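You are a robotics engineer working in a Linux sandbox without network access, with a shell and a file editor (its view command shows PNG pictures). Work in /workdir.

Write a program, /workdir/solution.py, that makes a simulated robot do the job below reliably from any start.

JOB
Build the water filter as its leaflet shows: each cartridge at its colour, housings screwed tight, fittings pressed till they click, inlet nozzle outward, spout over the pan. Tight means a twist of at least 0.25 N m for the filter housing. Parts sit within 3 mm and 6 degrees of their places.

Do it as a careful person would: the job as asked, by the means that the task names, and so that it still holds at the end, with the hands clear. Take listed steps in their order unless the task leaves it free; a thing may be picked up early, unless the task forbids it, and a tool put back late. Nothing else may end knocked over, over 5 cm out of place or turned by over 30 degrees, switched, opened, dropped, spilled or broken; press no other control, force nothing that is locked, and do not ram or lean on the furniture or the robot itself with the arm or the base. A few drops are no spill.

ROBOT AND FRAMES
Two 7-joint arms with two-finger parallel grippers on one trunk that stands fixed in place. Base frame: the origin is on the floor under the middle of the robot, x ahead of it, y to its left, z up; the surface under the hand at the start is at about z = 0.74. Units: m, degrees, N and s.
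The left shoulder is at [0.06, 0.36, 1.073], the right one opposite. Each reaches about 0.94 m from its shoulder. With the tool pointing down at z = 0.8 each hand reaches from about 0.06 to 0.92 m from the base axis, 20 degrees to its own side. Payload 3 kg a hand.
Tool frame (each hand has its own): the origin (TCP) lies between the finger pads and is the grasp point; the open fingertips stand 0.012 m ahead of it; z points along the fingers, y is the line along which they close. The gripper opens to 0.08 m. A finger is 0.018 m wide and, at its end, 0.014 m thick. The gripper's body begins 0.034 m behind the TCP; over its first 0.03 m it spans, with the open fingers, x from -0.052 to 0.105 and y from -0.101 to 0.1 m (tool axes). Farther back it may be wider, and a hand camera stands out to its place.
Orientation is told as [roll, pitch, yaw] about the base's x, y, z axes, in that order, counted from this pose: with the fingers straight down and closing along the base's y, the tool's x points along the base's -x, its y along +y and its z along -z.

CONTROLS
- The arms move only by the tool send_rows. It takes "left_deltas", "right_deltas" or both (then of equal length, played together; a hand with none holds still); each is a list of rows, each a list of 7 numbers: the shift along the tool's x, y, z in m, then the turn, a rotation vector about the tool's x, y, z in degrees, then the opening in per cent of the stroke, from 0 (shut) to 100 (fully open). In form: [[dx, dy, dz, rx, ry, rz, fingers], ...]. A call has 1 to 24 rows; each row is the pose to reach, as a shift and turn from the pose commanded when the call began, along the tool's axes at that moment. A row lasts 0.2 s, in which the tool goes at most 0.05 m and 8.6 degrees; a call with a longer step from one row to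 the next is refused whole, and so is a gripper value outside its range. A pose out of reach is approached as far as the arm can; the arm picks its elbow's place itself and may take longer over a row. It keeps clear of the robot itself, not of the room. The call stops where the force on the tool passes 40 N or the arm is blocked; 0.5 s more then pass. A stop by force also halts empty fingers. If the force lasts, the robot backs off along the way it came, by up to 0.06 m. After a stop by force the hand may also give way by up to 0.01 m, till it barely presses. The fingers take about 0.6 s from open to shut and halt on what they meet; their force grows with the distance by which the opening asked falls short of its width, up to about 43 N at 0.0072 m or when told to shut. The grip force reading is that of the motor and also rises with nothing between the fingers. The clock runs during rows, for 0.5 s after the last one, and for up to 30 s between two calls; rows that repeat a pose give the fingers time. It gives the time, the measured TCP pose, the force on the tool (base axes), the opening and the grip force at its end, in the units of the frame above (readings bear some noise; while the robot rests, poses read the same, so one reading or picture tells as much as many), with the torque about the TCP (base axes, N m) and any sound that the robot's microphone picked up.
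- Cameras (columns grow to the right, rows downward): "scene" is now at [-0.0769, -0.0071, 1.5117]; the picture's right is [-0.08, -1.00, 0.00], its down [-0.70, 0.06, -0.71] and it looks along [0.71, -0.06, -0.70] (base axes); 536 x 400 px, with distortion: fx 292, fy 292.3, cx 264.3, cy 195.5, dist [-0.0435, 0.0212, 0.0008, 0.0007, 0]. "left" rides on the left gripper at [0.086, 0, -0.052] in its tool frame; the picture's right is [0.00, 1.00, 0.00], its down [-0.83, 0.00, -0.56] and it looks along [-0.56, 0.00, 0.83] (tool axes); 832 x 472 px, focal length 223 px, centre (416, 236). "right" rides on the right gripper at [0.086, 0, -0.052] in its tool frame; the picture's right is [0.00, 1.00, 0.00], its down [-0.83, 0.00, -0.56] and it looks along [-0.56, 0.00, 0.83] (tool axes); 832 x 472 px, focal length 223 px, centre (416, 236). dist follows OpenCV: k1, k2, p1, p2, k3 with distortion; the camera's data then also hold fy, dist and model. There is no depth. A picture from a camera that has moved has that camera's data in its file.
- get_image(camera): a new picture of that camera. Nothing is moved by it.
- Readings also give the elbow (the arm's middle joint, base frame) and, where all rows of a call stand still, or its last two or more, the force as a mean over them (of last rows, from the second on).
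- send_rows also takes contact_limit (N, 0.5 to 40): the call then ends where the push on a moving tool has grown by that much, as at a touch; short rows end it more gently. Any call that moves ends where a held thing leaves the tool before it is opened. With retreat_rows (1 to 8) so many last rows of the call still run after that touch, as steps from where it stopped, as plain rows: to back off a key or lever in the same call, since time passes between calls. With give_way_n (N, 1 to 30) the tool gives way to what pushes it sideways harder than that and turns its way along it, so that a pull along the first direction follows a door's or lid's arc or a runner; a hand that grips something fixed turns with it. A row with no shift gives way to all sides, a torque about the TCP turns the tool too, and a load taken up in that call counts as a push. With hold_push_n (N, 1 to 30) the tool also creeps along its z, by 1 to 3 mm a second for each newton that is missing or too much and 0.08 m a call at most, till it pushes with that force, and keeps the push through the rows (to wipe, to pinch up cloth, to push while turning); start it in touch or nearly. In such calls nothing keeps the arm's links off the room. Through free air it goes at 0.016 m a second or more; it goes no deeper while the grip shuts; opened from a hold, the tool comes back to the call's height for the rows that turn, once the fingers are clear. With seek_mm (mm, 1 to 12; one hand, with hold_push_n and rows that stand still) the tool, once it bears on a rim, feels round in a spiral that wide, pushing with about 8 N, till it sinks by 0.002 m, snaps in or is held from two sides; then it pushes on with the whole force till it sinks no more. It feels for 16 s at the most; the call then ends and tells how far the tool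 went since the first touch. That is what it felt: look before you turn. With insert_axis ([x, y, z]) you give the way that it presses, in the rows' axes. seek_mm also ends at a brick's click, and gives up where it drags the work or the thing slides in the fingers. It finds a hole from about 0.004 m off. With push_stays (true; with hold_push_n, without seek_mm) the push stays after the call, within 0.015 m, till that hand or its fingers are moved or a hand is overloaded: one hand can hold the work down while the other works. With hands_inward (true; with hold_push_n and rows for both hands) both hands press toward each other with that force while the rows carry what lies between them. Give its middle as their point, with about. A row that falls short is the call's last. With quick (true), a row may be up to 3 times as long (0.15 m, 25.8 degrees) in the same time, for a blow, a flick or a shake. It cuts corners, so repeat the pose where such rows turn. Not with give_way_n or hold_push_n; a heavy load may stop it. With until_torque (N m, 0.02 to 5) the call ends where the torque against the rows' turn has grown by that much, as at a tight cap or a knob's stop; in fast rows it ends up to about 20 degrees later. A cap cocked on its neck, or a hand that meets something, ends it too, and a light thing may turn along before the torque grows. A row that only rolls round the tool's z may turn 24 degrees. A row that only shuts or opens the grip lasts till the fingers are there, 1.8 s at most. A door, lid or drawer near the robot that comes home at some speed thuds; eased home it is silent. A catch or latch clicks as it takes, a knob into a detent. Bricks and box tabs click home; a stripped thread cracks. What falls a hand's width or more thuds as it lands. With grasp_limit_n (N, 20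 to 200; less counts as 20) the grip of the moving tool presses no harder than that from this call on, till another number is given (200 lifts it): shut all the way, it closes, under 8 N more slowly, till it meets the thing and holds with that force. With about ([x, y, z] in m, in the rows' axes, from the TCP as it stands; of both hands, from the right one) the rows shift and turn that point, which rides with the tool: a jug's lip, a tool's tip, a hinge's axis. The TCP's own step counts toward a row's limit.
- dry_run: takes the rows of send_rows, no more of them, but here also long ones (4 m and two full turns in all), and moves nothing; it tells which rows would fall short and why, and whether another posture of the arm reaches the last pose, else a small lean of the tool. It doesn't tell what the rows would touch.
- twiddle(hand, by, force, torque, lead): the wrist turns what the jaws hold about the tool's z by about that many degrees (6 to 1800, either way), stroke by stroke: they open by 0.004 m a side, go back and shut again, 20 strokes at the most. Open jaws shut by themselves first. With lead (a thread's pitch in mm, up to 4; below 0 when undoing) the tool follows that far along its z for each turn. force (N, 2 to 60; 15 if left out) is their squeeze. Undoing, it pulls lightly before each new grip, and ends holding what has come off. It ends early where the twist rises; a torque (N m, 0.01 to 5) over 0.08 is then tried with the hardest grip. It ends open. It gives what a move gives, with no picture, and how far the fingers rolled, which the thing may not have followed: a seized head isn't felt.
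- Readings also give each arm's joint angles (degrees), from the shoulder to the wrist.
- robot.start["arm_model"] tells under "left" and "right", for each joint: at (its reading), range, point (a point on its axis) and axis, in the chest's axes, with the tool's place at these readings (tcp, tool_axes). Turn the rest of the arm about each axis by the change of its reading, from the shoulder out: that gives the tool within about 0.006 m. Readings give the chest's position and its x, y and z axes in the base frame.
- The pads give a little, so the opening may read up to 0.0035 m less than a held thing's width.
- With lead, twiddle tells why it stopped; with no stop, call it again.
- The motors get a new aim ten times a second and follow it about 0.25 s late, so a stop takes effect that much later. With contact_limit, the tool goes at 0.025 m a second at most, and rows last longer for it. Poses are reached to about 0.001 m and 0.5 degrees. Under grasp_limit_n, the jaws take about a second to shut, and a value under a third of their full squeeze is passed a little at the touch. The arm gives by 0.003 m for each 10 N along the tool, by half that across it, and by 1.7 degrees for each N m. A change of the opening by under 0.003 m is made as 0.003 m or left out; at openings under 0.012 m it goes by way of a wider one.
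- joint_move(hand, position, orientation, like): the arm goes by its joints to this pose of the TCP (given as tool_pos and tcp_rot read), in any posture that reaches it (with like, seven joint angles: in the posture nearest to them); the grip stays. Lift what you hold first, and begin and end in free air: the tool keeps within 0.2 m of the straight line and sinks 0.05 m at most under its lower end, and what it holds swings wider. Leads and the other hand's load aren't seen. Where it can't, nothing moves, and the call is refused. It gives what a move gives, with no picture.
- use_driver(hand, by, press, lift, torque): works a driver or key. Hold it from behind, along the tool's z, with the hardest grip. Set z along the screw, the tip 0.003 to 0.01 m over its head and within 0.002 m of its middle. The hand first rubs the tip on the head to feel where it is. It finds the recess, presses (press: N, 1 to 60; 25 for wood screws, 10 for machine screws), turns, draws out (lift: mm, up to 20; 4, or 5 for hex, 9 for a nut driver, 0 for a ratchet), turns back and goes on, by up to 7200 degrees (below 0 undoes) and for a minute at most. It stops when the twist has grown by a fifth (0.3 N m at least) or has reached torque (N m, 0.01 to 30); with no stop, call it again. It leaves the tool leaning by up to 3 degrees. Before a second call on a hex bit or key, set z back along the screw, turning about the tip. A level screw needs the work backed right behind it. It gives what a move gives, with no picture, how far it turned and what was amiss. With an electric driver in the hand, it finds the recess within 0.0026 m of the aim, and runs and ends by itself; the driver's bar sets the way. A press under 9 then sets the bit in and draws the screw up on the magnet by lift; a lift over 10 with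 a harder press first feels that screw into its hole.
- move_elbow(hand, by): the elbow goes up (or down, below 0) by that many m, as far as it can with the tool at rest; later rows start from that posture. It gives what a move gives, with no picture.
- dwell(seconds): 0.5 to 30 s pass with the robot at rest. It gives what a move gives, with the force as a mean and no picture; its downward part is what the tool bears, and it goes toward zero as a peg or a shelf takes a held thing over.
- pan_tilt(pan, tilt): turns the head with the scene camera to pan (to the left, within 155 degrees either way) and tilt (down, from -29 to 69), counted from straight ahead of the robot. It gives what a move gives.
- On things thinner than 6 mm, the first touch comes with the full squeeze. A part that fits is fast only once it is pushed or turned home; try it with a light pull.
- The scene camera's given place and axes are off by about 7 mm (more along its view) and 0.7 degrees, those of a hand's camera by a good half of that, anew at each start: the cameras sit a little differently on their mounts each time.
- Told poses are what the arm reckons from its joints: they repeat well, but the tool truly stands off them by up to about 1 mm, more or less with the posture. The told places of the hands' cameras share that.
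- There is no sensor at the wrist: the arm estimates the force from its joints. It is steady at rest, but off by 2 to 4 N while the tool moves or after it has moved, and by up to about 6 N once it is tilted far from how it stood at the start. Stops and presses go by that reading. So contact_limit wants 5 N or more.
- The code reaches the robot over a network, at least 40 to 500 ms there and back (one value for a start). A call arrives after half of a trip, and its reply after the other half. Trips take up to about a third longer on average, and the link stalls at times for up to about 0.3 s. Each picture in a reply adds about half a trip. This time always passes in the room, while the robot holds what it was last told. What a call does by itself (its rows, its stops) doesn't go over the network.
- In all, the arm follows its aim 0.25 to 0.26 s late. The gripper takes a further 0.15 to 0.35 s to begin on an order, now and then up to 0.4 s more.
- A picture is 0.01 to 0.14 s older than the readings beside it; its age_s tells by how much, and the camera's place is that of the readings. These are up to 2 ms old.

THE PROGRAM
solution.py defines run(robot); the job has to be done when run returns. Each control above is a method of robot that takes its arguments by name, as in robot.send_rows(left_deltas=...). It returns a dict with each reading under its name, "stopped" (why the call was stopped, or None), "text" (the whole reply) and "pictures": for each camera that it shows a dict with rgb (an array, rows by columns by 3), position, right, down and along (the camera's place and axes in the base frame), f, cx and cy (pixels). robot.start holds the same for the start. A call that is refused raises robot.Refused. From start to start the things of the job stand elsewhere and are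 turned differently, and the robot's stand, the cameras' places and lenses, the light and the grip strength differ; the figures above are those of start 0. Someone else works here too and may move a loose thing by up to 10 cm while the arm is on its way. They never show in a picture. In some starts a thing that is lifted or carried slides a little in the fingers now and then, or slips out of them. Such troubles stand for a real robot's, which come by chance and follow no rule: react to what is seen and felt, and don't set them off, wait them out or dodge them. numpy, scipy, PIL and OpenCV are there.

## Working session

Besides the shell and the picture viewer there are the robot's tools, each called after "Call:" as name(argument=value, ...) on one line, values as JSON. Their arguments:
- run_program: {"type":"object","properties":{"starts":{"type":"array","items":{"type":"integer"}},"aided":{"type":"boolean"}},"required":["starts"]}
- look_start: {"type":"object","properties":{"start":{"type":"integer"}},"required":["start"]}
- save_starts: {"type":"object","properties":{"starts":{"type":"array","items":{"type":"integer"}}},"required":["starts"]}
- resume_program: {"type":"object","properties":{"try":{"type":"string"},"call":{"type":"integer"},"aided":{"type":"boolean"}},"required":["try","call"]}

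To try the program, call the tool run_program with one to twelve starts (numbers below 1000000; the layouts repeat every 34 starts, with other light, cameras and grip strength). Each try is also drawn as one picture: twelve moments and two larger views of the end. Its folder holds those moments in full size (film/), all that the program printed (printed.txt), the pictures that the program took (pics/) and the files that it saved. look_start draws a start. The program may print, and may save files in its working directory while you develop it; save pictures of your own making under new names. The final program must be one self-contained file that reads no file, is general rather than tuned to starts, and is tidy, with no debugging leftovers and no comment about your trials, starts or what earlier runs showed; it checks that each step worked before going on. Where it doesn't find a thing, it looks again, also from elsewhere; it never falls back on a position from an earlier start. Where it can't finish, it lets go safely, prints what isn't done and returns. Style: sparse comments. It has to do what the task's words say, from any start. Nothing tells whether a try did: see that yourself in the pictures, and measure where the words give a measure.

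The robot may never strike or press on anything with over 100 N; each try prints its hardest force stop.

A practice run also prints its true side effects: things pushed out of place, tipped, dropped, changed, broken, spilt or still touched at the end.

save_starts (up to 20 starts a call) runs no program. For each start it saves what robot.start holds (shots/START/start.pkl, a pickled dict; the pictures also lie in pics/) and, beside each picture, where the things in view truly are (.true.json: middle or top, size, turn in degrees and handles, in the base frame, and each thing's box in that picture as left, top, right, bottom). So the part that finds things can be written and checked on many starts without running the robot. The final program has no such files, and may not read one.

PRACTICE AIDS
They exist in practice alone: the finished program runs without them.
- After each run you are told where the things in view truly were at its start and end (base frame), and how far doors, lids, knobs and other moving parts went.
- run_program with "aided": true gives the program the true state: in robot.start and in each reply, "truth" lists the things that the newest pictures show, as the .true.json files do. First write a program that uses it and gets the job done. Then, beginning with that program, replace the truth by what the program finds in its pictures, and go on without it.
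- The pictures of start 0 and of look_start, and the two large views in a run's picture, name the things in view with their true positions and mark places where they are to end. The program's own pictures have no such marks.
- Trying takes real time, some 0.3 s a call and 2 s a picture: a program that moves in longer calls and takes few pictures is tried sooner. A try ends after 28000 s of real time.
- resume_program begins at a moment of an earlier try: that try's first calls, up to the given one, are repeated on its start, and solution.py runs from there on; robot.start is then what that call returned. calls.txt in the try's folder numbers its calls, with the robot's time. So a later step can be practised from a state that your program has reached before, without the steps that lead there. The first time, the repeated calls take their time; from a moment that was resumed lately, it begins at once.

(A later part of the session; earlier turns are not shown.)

```bash
cd /workdir; cat src/h_hands.py; sed -n '/def solids/,$p' src/d_arm.py
```

```text
# Taking parts, setting them down and fastening them.

PROBES = np.array([(0, 0), (1.2, 0), (-1.2, 0), (0, 1.1), (0, -1.1), (2.3, 0), (-2.3, 0),
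                   *itertools.product((1.3, -1.3), repeat=2), (3.5, 0), (-3.5, 0), (4.8, 0), (-4.8, 0)]) / 1e3
PUSHES = (20, 27, 34)
TIGHT = (LINK, SIEVE, STOPPER, VALVE, KNOB)
# For pressing from above: the opening on the way down, the opening at work, and the fingertips' depth below the top.
TOPS = {LINK: (0.022, 0.022, 0), RING: (0.046, 0.046, 0), VALVE: (0.026, 0.0085, 0.0103), SPOUT: (0.03, 0, 0.047)}
# For turning a part in its socket: the place to hold it, the tool's yaw there, and the opening.
HANDLES = {ELBOW: ((0, 0, 0.008), 90, 0.045), SPOUT: ((-0.044, 0, 0.073), 0, 0.03)}


class Worker(Lookout):
    def take(self, plan):
        part, arm = plan.part, self.use(plan.arm)
        before, obstacles = part.pose, self.obstacles()
        hover = backed(before @ plan.tool, 0.04)
        part.failed.append(hover)
        arm.rise(obstacles)
        arm.grip(plan.gap)
        if not arm.fly(hover, plan.posture, obstacles, 0.93):
            self.park()
            if not arm.fly(hover, plan.posture, obstacles, 0.93):
                raise Trouble('there is no free way')
        views = [arm.look()]
        self.audit(views, [p for p in self.bench.loose() if p.kind in LARGE])
        arm.glide(hover, obstacles)
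        views.append(arm.look())
        part.failed.pop()
        studied, part.studied = part.studied, []
        seen = self.locate(part, views + studied, True) and part.trust > 0.08
        if not (seen or studied) or np.any(np.array(mismatch(part.kind, before, part.pose)) > (0.008, 14)):
            self.study(part, views[:1])
            raise Trouble(f'the {part.kind.name} lies otherwise than it seemed')
        self.audit(views[1:], [] if studied else [part])
        grasp = frame((spin(Z * rotvec(part.pose @ inverse(before))[2]) @ hover)[:3, :3], place(part.pose @ plan.tool))
        try:
            as_it_lay = self.close_on(plan, grasp)
        except Trouble:
            arm.escape(self.obstacles())
            self.study(part)
            raise
        if not arm.slide(lifted(arm.pose, 0.008), 0.002, contact_limit=10):
            arm.slide(grasp, 0.002, contact_limit=5)
            self.release().fast = True
            part.failed.append(grasp)
            raise Trouble(f'the {part.kind.name} holds against a pull')
        arm.glide(lifted(arm.pose, 0.032), self.obstacles())
        self.inspect(as_it_lay)

    def close_on(self, plan, grasp):
        """Go down and shut the fingers; how the part lay between them before."""
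        part, arm, obstacles = plan.part, plan.arm, self.obstacles()
        grasps = backed(grasp, np.arange(5) * 0.0005)
        room = hand_clearance(grasps, plan.gap, obstacles, 0.0003)
        if room.max() < -0.0007:
            raise Trouble('there is no room for the fingers')
        grasp = grasps[(room - 0.2 * np.arange(5) * 0.0005).argmax()]
        part.failed.append(grasp)
        arm.glide(backed(grasp, 0.04), obstacles)
        arm.glide((lifted if part.kind is RING else backed)(grasp, 0.004), obstacles)
        if part.kind is RING:
            short = arm.lower(grasp, 5)
            # With a slanted hand, the finger that rests inside the ring sinks as it shuts.
            arm.slide(lifted(arm.pose, max(abs(grasp[2, 1]) * (plan.gap - 0.005) / 2 - 0.0005, 0)), 0.002)
        else:
            arm.slide(grasp, 0.001, contact_limit=7)
            short = abs(arm.pose[2, 3] - grasp[2, 3])
        if short > 0.0028:
            raise Trouble('the fingers have met something')
        arm.grip(0)
        skew = norm(rotvec(plan.tool @ inverse(plan.closed)))
        as_planned = -0.0038 < arm.gap - plan.width < 0.002 + skew * part.kind.radius
        # A small part that has turned between the closing fingers can still be fetched.
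        caught = plan.stage == 'fetch' and part.kind in SMALL and 0.006 < arm.gap < plan.width
        if not as_planned and not (caught and self.pads_are_free(part)):
            arm.grip(plan.gap)
            raise Trouble(f'the fingers have missed the {part.kind.name}')
        held = as_it_lay = inverse(arm.pose) @ part.pose
        if as_planned and arm.gap - plan.width < 0.002:
            # The pads centre and square what they hold, but leave it as it lay within their plane.
            ideal = inverse(plan.closed)
            held = ideal @ plan.tool @ held
            held = nudge(ideal, np.r_[place(held) - place(ideal), rotvec(held @ inverse(ideal))] * (1, 0, 1, 0, 1, 0))
        arm.hold(part, held)
        part.failed.pop()
        part.fast, part.pushes = False, 0
        return as_it_lay

    def pads_are_free(self, part):
        """Whether nothing known but this part can be what the fingers have shut on."""
        return hand_clearance(self.arm.pose[None], self.arm.gap - 0.005, self.obstacles(part))[0] > -0.0015

    def carry(self, targets, extra, height, sink=0.0):
        """Bring the held part to that height above the best of the targets; that target."""
        arm, obstacles = self.arm, self.obstacles()
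        tools = targets @ inverse(arm.load.pose)
        room = way_off(tools, np.full(len(tools), arm.gap), obstacles, sink)
        costs = extra + comfort(tools[:, 2, 2]) + np.where(room > -0.0025, np.minimum(room_cost(room), 3), np.inf)
        above = np.min([hand_clearance(lifted(tools, rise), arm.gap, obstacles, 0.01) for rise in (0.08, 0.1, 0.12)], 0)
        return targets[arm.reach(tools, costs + np.clip(1 - above / 0.01, 0, 1), obstacles, height)]

    def release(self, pose=None):
        """Open as wide as there is room for, and draw back the clearest way; pose is the part's, if that is known."""
        arm, part = self.arm, self.arm.let_go()
        part.pose = part.pose if pose is None else pose
        part.trust = 0.3 * (mismatch(part.kind, part.kind.levelled(part.pose), part.pose)[1] < 8)
        gaps = np.minimum(0.08, arm.gap + np.array([0.026, 0.018, 0.012, 0.008, 0.0045]))
        free = hand_clearance(np.array([arm.pose] * len(gaps)), gaps, self.obstacles(part)) > 0.001
        arm.grip(gaps[free.argmax() if free.any() and part.kind is not RING else -1])
        back = -arm.pose[:3, 2]
        legs = [shift(np.outer(np.linspace(0.004, 0.045, 10), way)) @ arm.pose for way in (Z, unit(Z + back), back)]
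        arm.glide(max(legs, key=lambda leg: arm.clearance(leg, self.obstacles(), 0.003).sum())[-1], self.obstacles())
        return part

    def set_down(self, targets, extra):
        tool = self.carry(targets, extra, 0.012) @ inverse(self.arm.load.pose)
        self.arm.lower(tool, 5)
        self.check(self.release(), True)

    def sight(self, seat, target, height):
        """Hold the part that high above its seat, and see how it sits in the fingers and where the seat is."""
        if not self.arm.slide(lifted(target @ inverse(self.arm.load.pose), height + 0.006), 0.005, contact_limit=6):
            raise Trouble(f'the {seat.kind.name} has met something above its seat')
        self.register([self.inspect()], place(target))

    def enter(self, seat, target, forces):
        """Feel for the way into the seat; the tool's pose for the part at home, and how far above that it is."""
        arm, clicks, tries = self.arm, self.arm.clicks, 2
        if seat.entry > 0.03:
            self.sight(seat, target, seat.entry)
        for probes in (PROBES[:5], PROBES):
            height, across = min(seat.entry, 0.03), unit(np.cross(arm.pose[:3, 1], Z))
            self.sight(seat, target, height)
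            for a, b in probes:
                tool = shift(a * across + b * np.cross(Z, across)) @ target @ inverse(arm.load.pose)
                arm.slide(lifted(tool, height + 0.003), 0.004)
                for force in forces:
                    height = arm.lower(tool, force)
                    # Held from the side, a part that is pushed hard on the rim turns between the pads.
                    on_rim = force > 10 and height > seat.entry - 0.003 and tool[2, 2] > -0.85
                    if height < 0.003 or arm.clicks > clicks or on_rim:
                        break
                if height > seat.entry + 0.002:
                    raise Trouble(f'the {seat.kind.name} has met something above its seat')
                if tries and seat.kind in TIGHT and seat.inside <= height < seat.entry - 0.004 and arm.clicks == clicks:
                    (tool, height), tries = self.wriggle(tool, height, force), tries - 1
                if height < seat.inside or arm.clicks > clicks:
                    return tool, height
                arm.slide(lifted(arm.pose, 0.003), 0.004)
            arm.slide(lifted(arm.pose, max(min(seat.entry, 0.03) - height, 0)), 0.004)
        raise Trouble(f"the {seat.kind.name} doesn't go in")

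    def wriggle(self, tool, height, force):
        """Tilt a stuck part about its lower end; the tool's pose with which it goes deepest, and how high it stays."""
        arm, tried = self.arm, [(tool, height)]
        end = place(tool @ arm.load.pose) - Z * arm.load.kind.middle
        for tilt in (3.5, -3.5, 7, -7, None):
            trial = min(tried, key=lambda t: t[1])[0] if tilt is None else about(end, turn(tool[:3, 1], tilt)) @ tool
            arm.slide(lifted(arm.pose, max(height + 0.002 - tried[-1][1], 0.0005)), 0.004)
            arm.slide(lifted(trial, max(height + 0.002, tried[-1][1])), 0.004)
            tried.append((trial, arm.lower(trial, force)))
            if tried[-1][1] < max(0.003, height - 0.0028):
                break
        return tried[-1]

    def insert(self, seat):
        arm, part, clicks = self.arm, self.arm.load, self.arm.clicks
        target = lifted(self.carry(seat.targets(), 0, seat.entry - seat.hold + 0.008, seat.sink), -seat.hold)
        firm = seat.snaps and norm(place(inverse(part.pose))[:2]) < 0.012
        tool, height = self.enter(seat, target, (6, 12, 20) if firm else (6, 10) if seat.snaps else (5,))
        for force in PUSHES if firm else ():
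            if arm.clicks == clicks:
                arm.lower(tool, force)
        part.fast = arm.clicks > clicks if seat.snaps else height < 0.002 and not seat.hold
        self.release(target if seat.snaps and part.fast else None)
        if seat.snaps and (part.fast or arm.clicks > clicks):
            part.pose, part.fast = target, True
        else:
            part.pose = lifted(seat.pose, 0.003) if part.kind is RING else part.pose
            self.check(part, seat is SPOUT_STAND)

    def come_over(self, part, point, yaws, gap):
        """Bring the tool straight above a point of a seated part; its pose at that point."""
        arm, part.studied = self.use(self.handy(point)), []
        arm.rise(self.obstacles(), point[2] + 0.04)
        arm.grip(gap)
        tools = shift(point) @ turn(Z, yaws) @ DOWN
        costs = room_cost(way_in(tools, np.full(len(tools), gap), self.obstacles(part)) + 0.001)
        return tools[arm.reach(tools, costs, self.obstacles(), 0.035)]

    def press(self, seat, part):
        """Press a part home: a link on both caps, the valve and a ring on their shoulders, the spout by its pipe."""
        wide, gap, below = TOPS.get(part.kind, (0, 0, 0))
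        yaws = np.arange(0, 360, 180 if part.kind in (LINK, SPOUT) else 30)
        tool = self.come_over(part, place(seat.pose) + Z * (part.kind.middle - below + 0.012), yaws, wide)
        arm, clicks, part.pushes = self.arm, self.arm.clicks, part.pushes + 1
        self.register([arm.look()], place(seat.pose))
        arm.glide(lifted(tool, max(part.pose[2, 3] - seat.pose[2, 3], 0) + 0.004), self.obstacles())
        arm.grip(gap)
        for force in PUSHES if seat.snaps else (10,):
            if arm.clicks == clicks:
                arm.lower(tool, force)
        arm.grip(wide)
        arm.slide(lifted(tool, below + 0.03))
        part.fast = arm.clicks > clicks or part.seat is seat
        if part.fast:
            part.pose = part.kind.nearest(seat.pose, part.pose)
        else:
            self.check(part)

    def swivel(self, seat, part, askew):
        """Turn the elbow or the spout back by that many degrees. Its catch pops, and should click again."""
        handle, yaw, gap = HANDLES[part.kind]
        tool = self.come_over(part, apply(part.pose, handle), askew + yaw + np.array([0, 180]), gap)
        arm, clicks = self.arm, self.arm.clicks
        if not arm.slide(tool, 0.003, contact_limit=8):
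            raise Trouble(f'the fingers have met the {part.kind.name}')
        arm.grip(0)
        arm.slide(about(place(seat.pose), turn(Z, -askew)) @ tool, 0.0005, until_torque=0.6)
        arm.grip(gap)
        arm.slide(lifted(arm.pose, 0.05))
        part.pose, part.fast, part.pushes = seat.pose, arm.clicks >= clicks, 0

    def centre(self, seat, part):
        """Sweep a ring that lies across its boss to the middle."""
        offset = (place(part.pose) - place(seat.pose)) * (1, 1, 0)
        yaws = np.degrees(np.arctan2(offset[1], offset[0])) + np.array([90, 270, 75, 105, 255, 285])
        tool = self.come_over(part, place(seat.pose) + offset / 2 + Z * 0.015, yaws, 0.08)
        arm, part.pushes = self.arm, part.pushes + 1
        arm.slide(tool, 0.003, contact_limit=6)
        arm.opening = 0.056
        arm.slide(shift(-offset / 2) @ arm.pose, 0.001, contact_limit=8)
        arm.grip(0.07)
        arm.slide(lifted(arm.pose, 0.04))
        part.pose = lifted(seat.pose, 0.006)
        self.check(part)

    def screw(self, seat, part):
        """Turn a housing by its cap till the twist rises; one that has seized too high is undone first."""
        cap = place(part.pose) + Z * (HOUSING.middle - 0.007)
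        tool = self.come_over(part, np.r_[(cap + place(seat.pose))[:2] / 2, cap[2]], np.arange(0, 360, 15), 0.072)
        arm, part.pushes = self.arm, part.pushes + 1
        if not arm.slide(tool, 0.003, contact_limit=8):
            raise Trouble('the fingers have met the housing')
        if part.fast:
            arm.call('twiddle', hand=arm.side, by=-450, force=30, torque=0.8, lead=-3)
        arm.call('twiddle', hand=arm.side, by=1200, force=20, torque=0.45, lead=3)
        part.fast = 'twist at the wrist rose' in arm.text
        part.pose = lifted(part.pose, max(arm.pose[2, 3] - tool[2, 3], seat.pose[2, 3] - part.pose[2, 3]))
        arm.grip(0.072)
        arm.glide(lifted(arm.pose, 0.035), self.obstacles())
        self.check(part)
    def solids(self):
        """The arm, roughly, as an obstacle for the other one."""
        pivots = self.chain(self.q[None])[1][0] * 1e3
        joints = [pivots[0], pivots[3], pivots[5], pivots[6]]
        return moved(self.pose, PALM + fingers(self.gap)) + [rod(a, b, 150, 'any') for a, b in zip(joints, joints[1:])]
```

```bash
cd /workdir; sed -n '/    def call/,/    def solids/p' src/d_arm.py; grep -h "passed its limit" runs/0[34]*/log.txt | wc -l; grep "passed its limit" runs/03[0-9]*/log.txt runs/04*/log.txt | cut -c1-150
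```

```text
    def call(self, control, aim=None, **arguments):
        """Use a control and keep track of the commanded pose, of clicks and of the load; True if the arm got there."""
        try:
            self.read(getattr(self.robot, control)(**arguments))
        except self.robot.Refused as refusal:
            raise Refusal(f'{control} was refused: {refusal}')
        arrived = not self.stopped and 'out of reach' not in self.text
        self.aim = aim if arrived and aim is not None else self.told
        heard = ' '.join(line for line in self.text.splitlines() if line.startswith('heard'))
        self.clicks += heard.count('snap') + heard.count('click') - heard.count('pop')
        if self.load and ('left the tool' in (self.stopped or '') or self.gap < self.width / 2):
            self.let_go().lose()
            raise Trouble('the part slipped out of the fingers')
        return arrived

    def hold(self, part, pose):
        self.load, self.width, part.pose, part.held = part, self.gap, pose, True

    def let_go(self):
        part, self.load = self.load, None
        part.pose, part.held = self.pose @ part.pose, False
        return part

    def slide(self, goal, step=0.02, **options):
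        """Go straight to the goal, by that far a row; True if nothing stopped the arm."""
        start, goal = self.aim, inverse(self.anchor) @ goal
        n = int(max(norm(place(goal) - place(start)) / step, norm(rotvec(goal @ inverse(start))) / 0.1)) + 1
        for poses in np.array_split(between(start, goal, np.arange(1, n + 1) / n), (n + 23) // 24):
            steps = inverse(self.aim) @ poses
            rows = np.c_[place(steps), np.degrees(rotvec(steps)), np.full(len(steps), min(100, self.opening / 0.0008))]
            if not self.call('send_rows', poses[-1], **{self.side + '_deltas': rows.tolist()}, **options):
                return False
        return True

    def glide(self, goal, obstacles):
        """Go straight to the goal: briskly in free air, and feeling for a touch where room is short."""
        poses = between(self.pose, goal, np.linspace(0, 1, int(norm(place(goal) - place(self.pose)) / 0.004) + 2))
        tight = ndimage.maximum_filter1d(self.clearance(poses, obstacles, 0.006) < 0.005, 3)[1:]
        for k in np.flatnonzero(np.r_[tight[1:] != tight[:-1], True]):
            if not self.slide(poses[k + 1], **({'step': 0.003, 'contact_limit': 9} if tight[k] else {})):
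                raise Trouble(f'the arm was stopped on its way: {self.stopped}')

    def lower(self, goal, force):
        """Go down toward the goal, and past it, till the push reaches the force; how far above the goal that is."""
        end = lifted(goal, -0.005 - force * 0.00035)
        self.slide(end, max(0.0008, norm(place(end) - place(self.anchor @ self.aim)) / 23.5), contact_limit=force)
        return self.pose[2, 3] - goal[2, 3]

    def grip(self, opening):
        self.opening = opening
        self.slide(self.anchor @ self.aim)

    def look(self):
        self.call('dwell', self.aim, seconds=0.5)
        return View(self, self.robot.get_image(camera=self.side)['pictures'][self.side])

    def way_out(self, pose, obstacles):
        """The way up from a pose that has the most room, per unit of height, and how high it stays free."""
        rises = np.arange(0, 0.3, 0.008)
        ways = np.array([(0, 0, 1), (-0.4, 0, 1), (-1, 0, 1), (0, 0.5, 1), (0, -0.5, 1), (-0.7, 1, 1), (-0.7, -1, 1),
                         (0.4, 0, 1)])
        rooms = []
        for way in ways:
            rooms.append(self.clearance(shift(np.outer(rises, way)) @ pose, obstacles, 0.008))
            if rooms[-1].min() >= min(0.006, rooms[-1][0] - 0.001) and rooms[-1][-1] > 0.005:
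                return way, np.inf
        k = np.argmax([room[1:].min() for room in rooms])
        tight = rooms[k] < min(0.0005, rooms[k][0] - 0.001)
        return ways[k], pose[2, 3] + rises[tight][0] - 0.008 if tight.any() else np.inf

    def route(self, goal, q, obstacles, least):
        """Poses and postures that lead to the goal through free air, above the least height but no higher than need be.

        The first and the last leg are straight; the joints turn evenly in those between.
        """
        ends, postures = np.array([self.pose, goal]), np.array([self.q, q])
        ways, ceilings = (np.array(x) for x in zip(*[self.way_out(end, obstacles) for end in ends]))
        tight = min(0.008, self.link_clearance(postures, obstacles).min() - 0.005)
        heights = sorted([0, *np.arange(0.8, 1.07, 0.02), 1.1, 1.15], key=lambda h: (h < least, abs(h - least)))
        detours = itertools.product((0.1, 0.2, 0.3), (0.96, 1.02, 1.08, 1.15))
        for back, height in [*((0, h) for h in heights), *detours]:
            raised = shift(ways * np.maximum(np.minimum(height, ceilings) - ends[:, 2, 3], 0)[:, None]) @ ends
            over = self.converge(raised, postures)
            if np.isnan(over).any():
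                raised = shift(-0.4 * np.maximum(raised[:, 2, 3] - ends[:, 2, 3], 0)[:, None] * X) @ raised
                over = self.converge(raised, postures)
                legs = np.vstack([between(a, b, np.linspace(0.1, 1, 20)) for a, b in zip(ends, raised)])
                if np.isnan(over).any() or self.clearance(legs, obstacles).min() < 0.004:
                    continue
            drawn = self.converge(shift(-np.clip(raised[:, 0, 3] + 0.2, 0, back)[:, None] * X) @ raised, over)
            stops = np.array([over[0], *drawn[np.isfinite(drawn[:, 0]) & (back > 0)], over[1]])
            path = np.vstack([np.linspace(a, b, int(abs(b - a).max() / 0.025) + 2) for a, b in zip(stops, stops[1:])])
            poses = self.chain(path)[0]
            near = norm(place(poses)[:, None] - place(raised)) + 0.1 * norm(rotvec(poses[:, None] @ inverse(raised)))
            if self.link_clearance(path, obstacles).min() > tight and \
                    (self.clearance(poses, obstacles) >= np.minimum(0.004 + 0.3 * near.min(1), 0.014)).all():
                return raised, stops
        return None, None

    def rise(self, obstacles, height=0.93):
        way, ceiling = self.way_out(self.pose, obstacles)
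        if min(height, ceiling) > self.pose[2, 3] + 0.002:
            self.glide(shift(way * (min(height, ceiling) - self.pose[2, 3])) @ self.pose, obstacles)

    def escape(self, obstacles):
        """Rise; where that seems to be barred or is stopped, feel for a way up. Then draw away from the other arm."""
        with contextlib.suppress(Trouble):
            self.rise(obstacles)
        for way in (Z, unit(Z - self.pose[:3, 2]), unit(Z - X), Z):
            if self.pose[2, 3] < 0.9:
                self.slide(shift(way * min(0.92 - self.pose[2, 3], 0.2)) @ self.pose, 0.005, contact_limit=7)
        if self.elbow_room(self.q[None])[0] < 0.02:
            self.glide(shift(0, 0.12 * self.sign, 0) @ self.pose, obstacles)

    def fly(self, goal, q, obstacles, least=0.0):
        """Go to the place from which a straight leg leads down to the goal; False if there is no way."""
        for height in (least, 0.98, 1.1):
            raised, stops = self.route(goal, q, obstacles, height)
            if raised is None:
                break
            with contextlib.suppress(Refusal):
                self.follow(raised, stops, obstacles)
                return True
        return False

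    def follow(self, raised, stops, obstacles):
        if norm(place(raised[0]) - place(self.pose)) > 0.002:
            self.glide(raised[0], obstacles)
        path = [p for a, b in zip(stops, stops[1:]) if abs(b - a).max() > 0.02
                for p in np.linspace(a, b, int(abs(b - a).max() / 1.2) + 2)[1:]] or stops[-1:]
        for pose, like in zip([*self.chain(np.array(path))[0][:-1], raised[1]], path):
            told = inverse(self.anchor) @ pose
            orientation = Rotation.from_matrix((told @ DOWN)[:3, :3]).as_euler('xyz', degrees=True)
            if not self.call('joint_move', told, hand=self.side, position=place(told).tolist(),
                             orientation=orientation.tolist(), like=np.degrees(like).tolist()):
                raise Trouble(f'the arm was stopped on its way: {self.stopped}')

    def reach(self, goals, costs, obstacles, height=0.0):
        """Go to that height above the cheapest of the goals that the arm can get to; which one that is."""
        ranked = np.argsort(costs)[:min(480, np.isfinite(costs).sum())]
        for order in (ranked[k:k + 60] for k in range(0, len(ranked), 60)):
            q, strain = self.postures(goals[order], obstacles)
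            q = self.converge(lifted(goals[order], height), q)
            totals = costs[order] + 0.5 * strain + 0.1 * abs(q - self.q).max(1)
            totals[np.isnan(totals)] = np.inf
            for k in np.argsort(totals)[:min(3, np.isfinite(totals).sum())]:
                goal = lifted(goals[order[k]], height)
                if self.fly(goal, q[k], obstacles):
                    if norm(place(goal) - place(self.pose)) > 0.002:
                        self.glide(goal, obstacles)
                    return order[k]
        raise Trouble('the place is out of reach')

    def solids(self):
10
runs/030_start17/log.txt:    c599 1047.8 l send_ {'contact_limit': 34} p=(-56.1 -28.8 806.6) F=[-3.0, 2.0, 7.0] gap=14.7 ! ['stopped in row 17 (left h
runs/031_start26/log.txt:    c657 1179.7 l send_ {'contact_limit': 10} p=(39.9 124.6 801.6) F=[-1.0, 0.0, 2.0] gap=45.7 ! ['stopped in row 7 (left han
runs/031_start28/log.txt:    c308 569.3 r send_ {'contact_limit': 27} p=(-56.5 -24.8 805.1) F=[2.0, 1.0, 2.0] gap=15.0 ! ['heard: snap', 'stopped in r
runs/033_start107/log.txt:    c292 474.2 r send_ {'contact_limit': 20} p=(-55.2 -29.1 805.3) F=[1.0, -1.0, -1.0] gap=14.8 ! ['heard: snap', 'stopped i
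runs/033_start109/log.txt:    c337 548.2 l send_ {'contact_limit': 34} p=(-54.1 -27.9 803.2) F=[-4.0, 3.0, 3.0] gap=14.5 ! ['stopped in row 20 (left h
runs/036_start142/log.txt:    c343 539.2 r send_ {'contact_limit': 5} p=(-163.2 -0.5 754.1) F=[-0.0, 0.0, -0.0] gap=14.8 ! ['stopped in row 18 (right 
runs/036_start154/log.txt:    c414 677.3 l send_ {'contact_limit': 27} p=(-53.7 -28.7 805.8) F=[2.0, 2.0, 2.0] gap=15.0 ! ['heard: snap', 'stopped in 
runs/037_start198/log.txt:    c561 912.3 r send_  p=(-206.6 -125.9 753.3) F=[-1.0, -2.0, -0.0] gap=47.6 ! ['stopped in row 1 (right hand): the force o
runs/046_start252/log.txt:    c411 653.8 r send_ {'contact_limit': 20} p=(-55.1 -30.2 805.3) F=[2.0, -1.0, -0.0] gap=14.8 ! ['stopped in row 13 (right
runs/046_start255/log.txt:    c1052 1703.3 l send_ {'contact_limit': 5} p=(31.9 40.1 851.4) F=[-4.0, -2.0, -3.0] gap=50.6 ! ['stopped in row 16 (left 
```

```bash
cd /workdir; awk '/== sealing ring/{n++} n>=1' runs/046_start252/log.txt | grep -v "^    c[0-9]" | sed -n '/c688/,/c941/p' | cut -c1-170 | grep -v "audit\|plan \|register" | head -90
```

```text
== sealing ring (40.0 125.0 781.5) [c688 t1102.6 r1290 u216]
 TAKE direct sealing ring 5.3 l w6+16 lean 18 tcp (-0.0 -27.6 10.4) [c688 t1102.6 r1347 u233]
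  LOCATE v[110, 111] sealing ring (-45.1 340.4 760.0) -> (-44.8 340.9 760.0) tilt 0 turn 0.0 q 0.69 e 0.59 f 0.72 s 2.3 lead 1.00
   lower 5 N -> -1.3 clicks 2 xy [ 0.1 -0.2]
  INHAND v112 (-0.0 23.0 19.6) d [-1.4  1.7 -1. ] r [-4.5  6.9  1.7] #16 q 0.74 e 0.64 f 0.60 s 0.8 lead 1.00
 INSERT sealing ring [c708 t1147.0 r1370 u235]
  carried to (40.0 125.0 809.5) tilt 0 lean 15 [c711 t1154.2 r1376 u235]
  INHAND v113 (-1.4 24.7 18.6) d [ 0.1  0.  -0.1] r [-0.1  0.4  0.1] #0 q 0.73 e 0.63 f 0.59 s 0.8 lead 1.00
   lower 5 N -> 9.5 clicks 2 xy [0.7 0.3]
  LOCATE v[114, 115] sealing ring (40.0 125.0 784.5) -> (38.3 125.3 787.6) tilt 14 turn 13.5 q 0.76 e 0.66 f 0.93 s 2.3 lead 1.00
== sealing ring (40.0 125.0 781.5) [c725 t1172.4 r1392 u237]
 PRESS sealing ring [c725 t1172.4 r1392 u237]
   lower 10 N -> 1.0 clicks 2 xy [ 0.2 -0.2]
  LOCATE v[117, 118] sealing ring (38.3 125.3 787.6) -> (36.9 127.1 788.5) tilt 16 turn 4.8 q 0.70 e 0.60 f 0.89 s 2.1 lead 1.00
== sealing ring (40.0 125.0 781.5) [c740 t1191.8 r1409 u239]
 CENTRE sealing ring [c740 t1191.8 r1409 u239]
  LOCATE v[119, 120] sealing ring (40.0 125.0 787.5) -> (37.0 127.4 788.5) tilt 16 turn 16.4 q 0.79 e 0.69 f 0.91 s 2.1 lead 1.00
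== sealing ring (40.0 125.0 781.5) [c751 t1208.0 r1419 u240]
 CENTRE sealing ring [c751 t1208.0 r1419 u240]
  LOCATE v[121, 122] sealing ring (40.0 125.0 787.5) -> (38.5 127.0 788.1) tilt 15 turn 14.7 q 0.77 e 0.67 f 0.90 s 2.2 lead 1.00
== sealing ring (40.0 125.0 781.5) [c766 t1231.9 r1432 u241]
 CENTRE sealing ring [c766 t1231.9 r1432 u241]
  LOCATE v[123, 124] sealing ring (40.0 125.0 787.5) -> (39.1 126.9 787.5) tilt 14 turn 14.3 q 0.80 e 0.70 f 0.87 s 2.2 lead 1.00
== sealing ring (40.0 125.0 781.5) [c779 t1250.4 r1443 u242]
 PRESS sealing ring [c779 t1250.4 r1443 u242]
   lower 10 N -> 10.6 clicks 2 xy [ 1.4 -0.4]
  LOCATE v[126, 127] sealing ring (39.1 126.9 787.5) -> (38.6 126.8 788.0) tilt 15 turn 0.7 q 0.76 e 0.66 f 0.91 s 2.1 lead 1.00
== sealing ring (40.0 125.0 781.5) [c794 t1268.1 r1456 u244]
 MAKE_ROOM  [c794 t1268.1 r1652 u311]
 STUDY sealing ring [c794 t1268.1 r1850 u386]
  LOCATE v[128, 129, 130, 131] sealing ring (38.6 126.8 788.0) -> (38.9 127.0 789.7) tilt 15 turn 0.4 q 0.78 e 0.68 f 0.94 s 4.4 lead 1.00
 TROUBLE the sealing ring can't be got at
 RECOVER sealing ring [c807 t1312.2 r1868 u388]
== sealing ring (40.0 125.0 781.5) [c808 t1315.0 r1869 u388]
 MAKE_ROOM  [c808 t1315.0 r2038 u467]
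 STUDY sealing ring [c808 t1315.0 r2153 u539]
  LOCATE v[132, 133, 134, 135] sealing ring (38.9 127.0 789.7) -> (38.8 127.0 789.8) tilt 15 turn 0.5 q 0.77 e 0.67 f 0.89 s 4.6 lead 1.00
 TROUBLE the sealing ring can't be got at
 RECOVER sealing ring [c821 t1359.7 r2173 u542]
== sealing ring (40.0 125.0 781.5) [c822 t1362.2 r2173 u542]
 MAKE_ROOM  [c822 t1362.2 r2273 u618]
 STUDY sealing ring [c822 t1362.2 r2352 u682]
  LOCATE v[136, 137, 138, 139] sealing ring (38.8 127.0 789.8) -> (38.7 127.1 789.9) tilt 15 turn 0.4 q 0.77 e 0.67 f 0.84 s 4.5 lead 1.00
 TROUBLE the sealing ring can't be got at
 RECOVER sealing ring [c836 t1410.2 r2369 u684]
== sealing ring (40.0 125.0 781.5) [c837 t1412.4 r2369 u684]
 MAKE_ROOM  [c837 t1412.4 r2433 u744]
 STUDY sealing ring [c837 t1412.4 r2498 u808]
  LOCATE v[140, 141, 142, 143] sealing ring (38.7 127.1 789.9) -> (38.8 126.9 789.7) tilt 15 turn 0.4 q 0.78 e 0.68 f 0.92 s 4.5 lead 1.00
 TROUBLE the sealing ring can't be got at
 RECOVER sealing ring [c850 t1457.3 r2516 u810]
 RECONSIDER sealing ring [c851 t1459.7 r2517 u810]
  FOUND mineral cartridge (88.7 361.5 796.5) tilt 0 az -95 least 0.55 last q 0.68 e 0.58 f 0.70 s 6.3 lead 1.00
  FOUND filter housing (136.5 189.3 809.5) tilt 0 az -137 least 0.55 last q 0.64 e 0.54 f 0.58 s 9.2 lead 0.30
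  FOUND filter housing (160.7 364.0 776.5) tilt 90 az 110 least 0.55 last q 0.64 e 0.54 f 0.58 s 9.2 lead 0.30
  FOUND filter housing (161.4 264.7 776.4) tilt 90 az 177 least 0.55 last q 0.64 e 0.54 f 0.58 s 9.2 lead 0.30
  FOUND carbon cartridge (52.6 225.2 796.5) tilt 0 az 180 least 0.55 last q 0.69 e 0.59 f 0.92 s 11.6 lead 1.00
  FOUND sediment cartridge (73.0 296.9 796.5) tilt 0 az -179 least 0.55 last q 0.61 e 0.51 f 0.84 s 9.7 lead 1.00
  FOUND spout (152.2 -185.6 829.9) tilt 2 az -165 least 0.55 last q 0.55 e 0.48 f 0.28 s 6.8 lead 0.43
  FOUND sealing ring (-45.2 250.3 760.0) tilt 0 az 36 least 0.6 last q 0.71 e 0.61 f 0.57 s 9.0 lead 1.00
  FOUND sealing ring (50.6 -365.6 760.0) tilt 0 az -78 least 0.6 last q 0.71 e 0.61 f 0.57 s 9.0 lead 1.00
  FOUND sealing ring (38.8 126.9 787.5) tilt 14 az 122 least 0.6 last q 0.71 e 0.61 f 0.57 s 9.0 lead 1.00
  FOUND drip grid (-150.5 -121.3 752.3) tilt 0 az 72 least 0.6 last q 0.87 e 0.77 f 0.83 s 9.0 lead 0.42
== sealing ring (40.0 125.0 781.5) [c922 t1551.7 r2606 u851]
 PRESS sealing ring [c922 t1551.7 r2606 u851]
   lower 10 N -> 0.4 clicks 2 xy [-0.6  0.6]
  LOCATE v[163, 164] sealing ring (38.8 126.9 787.5) -> (39.1 124.6 781.3) tilt 1 turn 13.5 q 0.80 e 0.70 f 0.93 s 1.6 lead 1.00
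== sealing ring (40.0 125.0 781.5) [c941 t1610.7 r2638 u854]
```

```bash
cd /workdir; sed -n '/c816 t/,/c913 t/p' runs/046_start248/log.txt | grep -v "audit\|plan \|joint \|dwell" | cut -c1-330 | sed -n 14,90p
```

```text
    c830 1556.9 l send_  p=(85.6 398.0 818.0) F=[1.0, -1.0, -1.0] gap=53.9 
  INHAND v131 (-44.5 0.0 27.8) d [-0.7 -0.  -1. ] r [ 0.  -0.5  0. ] #1 q 0.74 e 0.66 f 0.31 s 2.0 lead 1.00
 INSERT filter housing [c832 t1558.1 r1719 u291]
    c833 1563.7 l send_  p=(85.2 398.1 1100.4) F=[-1.0, -2.0, -1.0] gap=53.9 
    c836 1569.8 l send_  p=(39.2 39.2 1010.3) F=[-2.0, 0.0, -2.0] gap=53.9 
  carried to (40.0 40.0 851.5) tilt 0 lean 61 [c836 t1569.8 r1730 u292]
    c837 1570.8 l send_ {'contact_limit': 6} p=(39.5 39.3 1008.7) F=[-1.0, 0.0, -1.0] gap=53.9 
  INHAND v132 (-45.2 -0.0 26.8) d [-0.  0. -0.] r [0.  0.1 0. ] #0 q 0.89 e 0.79 f 0.98 s 2.0 lead 1.00
   register [-0.1  0.3] 0.4 n 106 e 0.62
    c840 1576.8 l send_ {'contact_limit': 6} p=(39.1 38.9 932.4) F=[-1.0, -1.0, -1.0] gap=53.9 
  INHAND v133 (-45.2 0.0 26.8) d [ 0.  0. -0.] r [0. 0. 0.] #0 q 0.87 e 0.77 f 0.89 s 2.0 lead 1.00
   register [-0.1  0.2] 0.5 n 400 e 0.71
    c843 1580.0 l send_  p=(39.1 39.2 929.5) F=[-2.0, -1.0, -0.0] gap=53.9 
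    c844 1584.2 l send_ {'contact_limit': 5} p=(39.5 39.5 906.0) F=[-2.0, -2.0, 2.0] gap=53.9 ! ['stopped in row 17 (left hand): touch']
   lower 5 N -> 9.5 clicks 1 xy [0.4 0. ]
    c845 1585.5 l send_  p=(39.5 39.5 906.0) F=[-2.0, -2.0, 1.0] gap=80.0 
    c846 1586.9 l send_  p=(38.9 39.5 950.4) F=[-0.0, -2.0, -0.0] gap=80.0 
   register [-0.7  0.3] -2.4 n 1177 e 0.66
  LOCATE v[134, 135] filter housing (40.5 40.0 853.5) -> (39.5 40.5 844.3) tilt 1 turn 0.8 q 0.63 e 0.53 f 0.90 s 2.9 lead 1.00
== filter housing (40.0 40.0 844.0) [c852 t1594.1 r1755 u295]
 SCREW filter housing [c852 t1594.1 r1755 u295]
    c853 1597.0 l send_  p=(16.3 -58.5 944.7) F=[0.0, -2.0, -0.0] gap=71.9 
    c855 1602.1 l send_ {'contact_limit': 8} p=(39.8 40.0 897.9) F=[0.0, 0.0, 0.0] gap=71.9 
    c856 1668.5 l twidd {'by': 1200, 'force': 20, 'torque': 0.45, 'lead': 3} p=(38.4 40.8 900.4) F=[0.0, -1.0, -0.0] gap=69.0 ! ['fingers rolled: 990.0', 'strokes: 7']
    c857 1670.0 l send_  p=(38.4 40.8 900.4) F=[0.0, -1.0, -0.0] gap=71.9 
    c858 1671.2 l send_  p=(39.1 41.4 934.7) F=[-1.0, 1.0, -0.0] gap=71.9 
    c861 1674.8 l send_  p=(39.2 40.4 959.5) F=[-1.0, -3.0, -0.0] gap=71.9 
    c863 1678.3 l send_  p=(-55.3 93.6 934.1) F=[-2.0, -3.0, 2.0] gap=71.9 
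   register [-1.1  0.4] -1.5 n 1398 e 0.63
  LOCATE v[136, 137] filter housing (39.5 40.5 846.9) -> (40.3 40.3 844.5) tilt 1 turn 0.3 q 0.66 e 0.56 f 0.86 s 3.2 lead 1.00
== filter housing (40.0 40.0 844.0) [c865 t1679.6 r1822 u297]
 SCREW filter housing [c865 t1679.6 r1822 u297]
    c866 1682.0 l send_  p=(-55.3 93.3 938.0) F=[-3.0, -2.0, 0.0] gap=71.9 
    c867 1682.9 l send_  p=(-55.2 93.4 937.9) F=[-3.0, -2.0, 0.0] gap=71.9 
    c868 1684.5 l send_  p=(-55.1 93.6 940.2) F=[-2.0, -2.0, -0.0] gap=71.9 
    c870 1687.8 l send_  p=(40.5 39.8 932.3) F=[-1.0, -2.0, -0.0] gap=71.9 
    c871 1691.0 l send_ {'contact_limit': 8} p=(40.0 39.7 897.4) F=[-2.0, -1.0, -0.0] gap=71.9 
    c872 1757.3 l twidd {'by': 1200, 'force': 20, 'torque': 0.45, 'lead': 3} p=(39.8 40.5 899.5) F=[-0.0, -1.0, 0.0] gap=69.0 ! ['fingers rolled: 990.0', 'strokes: 7']
    c873 1758.7 l send_  p=(39.8 40.5 899.6) F=[-0.0, -1.0, 0.0] gap=71.9 
    c874 1759.9 l send_  p=(40.1 40.6 935.1) F=[-1.0, -3.0, 1.0] gap=71.9 
    c877 1763.5 l send_  p=(40.6 40.3 960.6) F=[-1.0, -1.0, -0.0] gap=71.9 
    c879 1767.1 l send_  p=(-54.6 93.8 932.9) F=[-1.0, -2.0, 0.0] gap=71.9 
   register [-1.4  0.4] -1.7 n 1387 e 0.61
  LOCATE v[138, 139] filter housing (40.3 40.3 846.0) -> (39.3 39.9 844.3) tilt 0 turn 0.4 q 0.68 e 0.58 f 0.86 s 3.2 lead 1.00
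== filter housing (40.0 40.0 844.0) [c881 t1768.3 r1892 u300]
 TAKE direct filter housing 0.7 r w51+16 lean 0 tcp (0.0 0.0 35.4) [c881 t1768.3 r1936 u314]
    c885 1792.2 r send_  p=(-326.9 -305.3 1151.0) F=[-1.0, -1.0, 2.0] gap=67.6 
    c890 1800.0 r send_  p=(39.6 40.3 919.7) F=[-0.0, 1.0, 1.0] gap=67.6 
  LOCATE v[140, 141] filter housing (39.3 39.9 844.3) -> (39.4 41.7 844.4) tilt 0 turn 0.4 q 0.60 e 0.50 f 0.82 s 2.7 lead 1.00
    c893 1803.9 r send_  p=(39.8 41.7 920.0) F=[-1.0, -0.0, 1.0] gap=67.6 
    c894 1805.2 r send_  p=(39.6 41.9 883.9) F=[-2.0, 0.0, 0.0] gap=67.6 
    c895 1806.7 r send_ {'contact_limit': 7} p=(39.5 41.8 880.0) F=[-1.0, 0.0, 2.0] gap=67.6 
    c896 1808.6 r send_  p=(39.5 41.8 879.9) F=[-1.0, 1.0, 1.0] gap=51.9 
    c897 1810.2 r send_ {'contact_limit': 10} p=(40.3 41.8 885.7) F=[1.0, -0.0, -1.0] gap=51.6 ! ['stopped in row 5 (right hand): touch']
    c898 1811.6 r send_ {'contact_limit': 5} p=(40.4 41.8 885.7) F=[-2.0, -1.0, 0.0] gap=51.6 ! ['stopped in row 3 (right hand): touch']
    c899 1813.0 r send_  p=(39.7 41.9 885.3) F=[-1.0, 0.0, 0.0] gap=77.4 
    c900 1814.4 r send_  p=(39.5 41.6 929.7) F=[-1.0, 1.0, 2.0] gap=77.4 
 TROUBLE the filter housing holds against a pull
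 RECOVER filter housing [c900 t1814.4 r1960 u316]
== filter housing (40.0 40.0 844.0) [c900 t1814.4 r1961 u316]
 SCREW filter housing [c900 t1814.4 r1961 u316]
    c901 1815.4 r send_  p=(39.5 41.3 943.1) F=[-1.0, 1.0, 0.0] gap=77.4 
    c902 1816.6 r send_  p=(39.6 41.5 943.6) F=[-0.0, -0.0, -1.0] gap=71.6 
    c904 1821.0 r send_ {'contact_limit': 8} p=(40.4 41.0 903.3) F=[-1.0, 0.0, 2.0] gap=71.6 
    c905 1833.7 r twidd {'by': -450, 'force': 30, 'torque': 0.8, 'lead': -3} p=(39.9 41.4 904.2) F=[-1.0, 0.0, 1.0] gap=68.7 ! ['fingers rolled: -2.0', 'strokes: 2', 'stopped: the twist at the wrist rose to the torque asked for']
    c906 1908.3 r twidd {'by': 1200, 'force': 20, 'torque': 0.45, 'lead': 3} p=(40.1 40.5 896.6) F=[-2.0, 0.0, 2.0] gap=69.6 ! ['fingers rolled: 908.0', 'strokes: 8', 'stopped: the twist at the wrist rose to the torque asked for']
    c907 1909.8 r send_  p=(40.1 40.5 896.5) F=[-2.0, 0.0, 2.0] gap=72.5 
    c908 1911.0 r send_  p=(39.6 40.9 931.5) F=[-1.0, -0.0, -0.0] gap=72.5 
   register [-0.4  0.3] -0.9 n 1214 e 0.69
  LOCATE v[142, 143] filter housing (40.5 41.6 844.0) -> (41.1 40.0 844.6) tilt 1 turn 0.9 q 0.60 e 0.50 f 0.80 s 3.1 lead 1.00
== filter housing (40.0 40.0 844.0) [c913 t1916.4 r2042 u318]
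```

```bash
cd /workdir; ls runs/046_start252/ck07*; sed -n '/c725 t/,/c794 t/p' runs/046_start252/log.txt | grep "send_\|PRESS\|CENTRE" | cut -c1-150 | head -40; cat dev/ov.py | head -30; grep -c CENTRE runs/0[2-4]*/log.txt | grep -v ":0"
```

```text
runs/046_start252/ck0725.pkl
runs/046_start252/ck0740.pkl
runs/046_start252/ck0751.pkl
runs/046_start252/ck0766.pkl
runs/046_start252/ck0779.pkl
runs/046_start252/ck0794.pkl
 PRESS sealing ring [c725 t1172.4 r1392 u237]
    c726 1174.5 l send_  p=(80.8 63.2 873.2) F=[-1.0, 3.0, 1.0] gap=45.6 
    c730 1178.4 l send_  p=(40.4 125.5 819.2) F=[-1.0, 3.0, 0.0] gap=45.6 
    c731 1180.0 l send_ {'contact_limit': 9} p=(41.0 125.4 806.9) F=[3.0, 2.0, 2.0] gap=46.0 
    c732 1180.9 l send_  p=(41.0 125.4 806.7) F=[3.0, 2.0, 2.0] gap=46.0 
    c733 1185.2 l send_ {'contact_limit': 10} p=(40.2 124.8 796.5) F=[-2.0, 2.0, 2.0] gap=45.6 ! ['stopped in row 19 (left hand): touch']
    c734 1186.0 l send_  p=(40.3 124.8 796.5) F=[-2.0, 2.0, 2.0] gap=45.6 
    c735 1187.0 l send_  p=(39.8 125.8 824.9) F=[-0.0, 1.0, -0.0] gap=45.6 
 CENTRE sealing ring [c740 t1191.8 r1409 u239]
    c741 1194.1 l send_  p=(-23.9 84.5 876.6) F=[-0.0, 2.0, -0.0] gap=79.6 
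    c743 1199.3 l send_ {'contact_limit': 6} p=(38.6 126.3 796.4) F=[-0.0, 3.0, 0.0] gap=79.6 
    c744 1200.8 l send_ {'contact_limit': 8} p=(40.2 125.1 796.4) F=[-2.0, 3.0, -0.0] gap=55.8 
    c745 1202.0 l send_  p=(40.2 125.1 796.4) F=[-2.0, 3.0, -0.0] gap=69.4 
    c746 1203.2 l send_  p=(40.5 125.1 836.9) F=[-1.0, 1.0, -0.0] gap=69.4 
 CENTRE sealing ring [c751 t1208.0 r1419 u240]
    c752 1210.0 l send_  p=(-21.8 84.5 876.5) F=[-1.0, 1.0, 0.0] gap=79.6 
    c757 1221.3 l send_ {'contact_limit': 6} p=(38.5 126.1 796.2) F=[-0.0, 2.0, 0.0] gap=79.6 
    c758 1222.9 l send_ {'contact_limit': 8} p=(40.1 124.9 796.3) F=[-1.0, 2.0, 0.0] gap=55.8 
    c759 1224.1 l send_  p=(40.2 124.9 796.3) F=[-1.0, 2.0, 0.0] gap=69.4 
    c760 1225.3 l send_  p=(40.0 125.2 836.2) F=[-1.0, 4.0, -0.0] gap=69.4 
 CENTRE sealing ring [c766 t1231.9 r1432 u241]
    c767 1233.6 l send_  p=(82.2 97.8 876.0) F=[0.0, 3.0, -1.0] gap=79.6 
    c770 1240.3 l send_ {'contact_limit': 6} p=(38.9 126.3 796.0) F=[0.0, 3.0, 1.0] gap=79.6 
    c771 1241.6 l send_ {'contact_limit': 8} p=(39.9 125.4 796.1) F=[-0.0, 2.0, 0.0] gap=55.8 
    c772 1242.8 l send_  p=(39.9 125.4 796.1) F=[-0.0, 2.0, 0.0] gap=69.4 
    c773 1244.1 l send_  p=(39.7 125.6 835.8) F=[-1.0, 3.0, -1.0] gap=69.4 
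 PRESS sealing ring [c779 t1250.4 r1443 u242]
    c780 1252.3 l send_  p=(106.5 91.8 876.2) F=[-1.0, 3.0, 0.0] gap=45.6 
    c784 1257.2 l send_  p=(40.4 124.9 819.7) F=[-1.0, 3.0, 0.0] gap=45.6 
    c785 1258.8 l send_ {'contact_limit': 9} p=(40.7 124.7 806.7) F=[0.0, 1.0, 1.0] gap=46.0 
    c786 1259.6 l send_  p=(40.7 124.8 806.6) F=[0.0, 2.0, 1.0] gap=46.0 
    c787 1262.3 l send_ {'contact_limit': 10} p=(41.4 124.6 806.1) F=[2.0, 1.0, 0.0] gap=46.0 ! ['stopped in row 10 (left hand): touch']
    c788 1263.1 l send_  p=(41.1 124.7 806.1) F=[2.0, 0.0, 1.0] gap=46.0 
    c789 1264.0 l send_  p=(39.0 125.6 824.8) F=[-1.0, 4.0, -0.0] gap=45.6 
# ov.py RUN name n n n n : whole views with one kind outlined
from lib import *
run,name=sys.argv[1:3]; out=[]
for n in map(int,sys.argv[3:]):
    job=replay(run,n); v=job.views[0]
    im=overlay(v,[(p.kind.solids,job.where(p)) for p in job.bench.parts if name in p.kind.name and p.pose is not None],0.003); out.append(label(bright(im)[:,116:716],f'v{n}'))
while len(out)>2 and len(out)%2: out.append(out[0]*0)
cv2.imwrite('dev/o.png',np.vstack([np.hstack(out[k:k+2]) for k in range(0,len(out),2)])[...,::-1])
runs/046_start252/log.txt:3
```

```bash
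cd /workdir; dev/py dev/ov.py 046_start252 xx 116 117 118 125 && python - <<'E'
import cv2
im=cv2.imread('/workdir/dev/o.png'); print(im.shape)
E
cat dev/hooks.py | head -70
```

```text
(944, 1200, 3)


# ---- development hooks (not part of the solution) ----
import pickle, time as _time, traceback as _tb, io as _io, os as _os
LOG = open('log.txt', 'w')
_S = dict(calls=0, t='0', views=0, t0=_time.time(), note='', ck=0)
KINDS = {k.name: k for k in LARGE + SMALL}
SEATS = [s for step in STEPS for s in step]
def log(*a):
    LOG.write(' '.join(str(x) for x in a) + '\n'); LOG.flush()
def mm(T): return '(%.1f %.1f %.1f)' % tuple(place(T) * 1e3)
def tilt(T): return '%.0f' % angle(T[:3, 2], Z)
def clock(): return f"[c{_S['calls']} t{_S['t']} r{_time.time() - _S['t0']:.0f} u{_time.process_time():.0f}]"
class _Robot:
    def __init__(s, robot): s.r, s.start, s.Refused = robot, robot.start, robot.Refused
    def __getattr__(s, name):
        def f(**k):
            out = getattr(s.r, name)(**k); _S['calls'] += 1; _S['t'] = out.get('time_s', _S['t']); _S['reply'] = out; return out
        return f
def wrap(cls, name):
    def deco(f):
        old = getattr(cls, name); setattr(cls, name, lambda *a, **k: f(old, *a, **k))
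    return deco
@wrap(Arm, 'call')
def _(old, self, control, aim=None, **k):
    try:
        return old(self, control, aim, **k)
    finally:
        keep = [l for l in self.text.split('\n') if l.strip() and not (l.startswith(('left_', 'right_', 'chest', 'head', 'time_s')) or 'joints allow' in l or 'stops so far' in l)]
        keep = [l.replace('the force on the tool changed by as much as was asked', 'touch').split('; the commanded pose')[0] for l in keep]
        o = {a: b for a, b in k.items() if not a.endswith('deltas') and a not in ('hand', 'position', 'orientation', 'like', 'seconds')}
        e = f" dq={np.abs(np.degrees(self.q) - k['like']).max():.0f}" if control == 'joint_move' else ''
        log(f"    c{_S['calls']} {_S['t']} {self.side[0]} {control[:5]} {o or ''} p={mm(self.pose)} F={np.round(_S['reply'].get(self.side + '_contact_force', 0)).tolist()} gap={self.gap * 1e3:.1f}{e} {'! ' + str(keep) if keep else ''}")
@wrap(Arm, 'look')
def _(old, arm):
    v = old(arm); _S['views'] += 1; v.n = _S['views']
    d = dict(png=cv2.imencode('.png', v.rgb)[1], lens=v.lens, tool=v.tool, gap=v.gap, anchor=arm.anchor, mount=arm.mount, balance=arm.balance, side=arm.side,
             parts=[(p.kind.name, p.pose, p.held) for p in _S['job'].bench.parts], truth=_S['reply'].get('truth'), call=_S['calls'])
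    pickle.dump(d, open(f'v{v.n:03d}.pkl', 'wb')); return v
@wrap(Arm, 'lower')
def _(old, arm, goal, force):
    h = old(arm, goal, force); log(f'   lower {force} N -> {h * 1e3:.1f} clicks {arm.clicks} xy {((place(arm.pose) - place(goal))[:2] * 1e3).round(1)}'); return h
@wrap(Search, 'best')
def _(old, s, *a):
    f = _S['found'] = old(s, *a); return f
@wrap(Search, 'refine')
def _(old, s, *a, **k):
    f = old(s, *a, **k); _S.setdefault('refined', []).append((s.kind, f)); del _S['refined'][:-24]; return f
def sight(f): return f'q {f.quality:.2f} e {f.edges:.2f} f {f.fill:.2f} s {f.seen:.1f} lead {f.lead:.2f}' if f else 'none'
@wrap(Lookout, 'locate')
def _(old, job, part, views, resting):
    b = part.pose; ok = old(job, part, views, resting)
    log(f"  LOCATE v{[v.n for v in views]} {part.kind.name} {mm(b)} -> {mm(part.pose) + ' tilt ' + tilt(part.pose) + ' turn %.1f' % mismatch(part.kind, b, part.pose)[1] if ok else 'LOST'} {sight(_S['found'])}")
    return ok
@wrap(Lookout, 'inspect')
def _(old, job, *r):
    part = job.arm.load; b = part.pose; _S['refined'] = []
    try: return old(job, *r)
    finally:
        if part.held:
            T = job.arm.pose @ part.pose; fs = [f for _, f in _S['refined']]; k = int(np.argmin([abs(f.pose - T).max() for f in fs])) if fs else 0
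            log(f"  INHAND v{_S['views']} {mm(b)} d {((place(part.pose) - place(b)) * 1e3).round(1)} r {np.degrees(rotvec(part.pose @ inverse(b))).round(1)} #{k} {sight(fs[k]) if fs else ''}")
@wrap(Lookout, 'bearing')
def _(old, job, seat, part):
    _S['refined'] = []; a = old(job, seat, part); f = next(f for _, f in _S['refined'] if f.pose is part.pose)
    log(f"  BEARING v{_S['views']} {part.kind.name} {a:.1f} {mm(part.pose)} tilt {angle(part.pose[:3, 2], Z):.1f} {sight(f)}"); return a
@wrap(Lookout, 'audit')
def _(old, job, views, parts):
    _S['refined'] = []
    try: old(job, views, parts)
```

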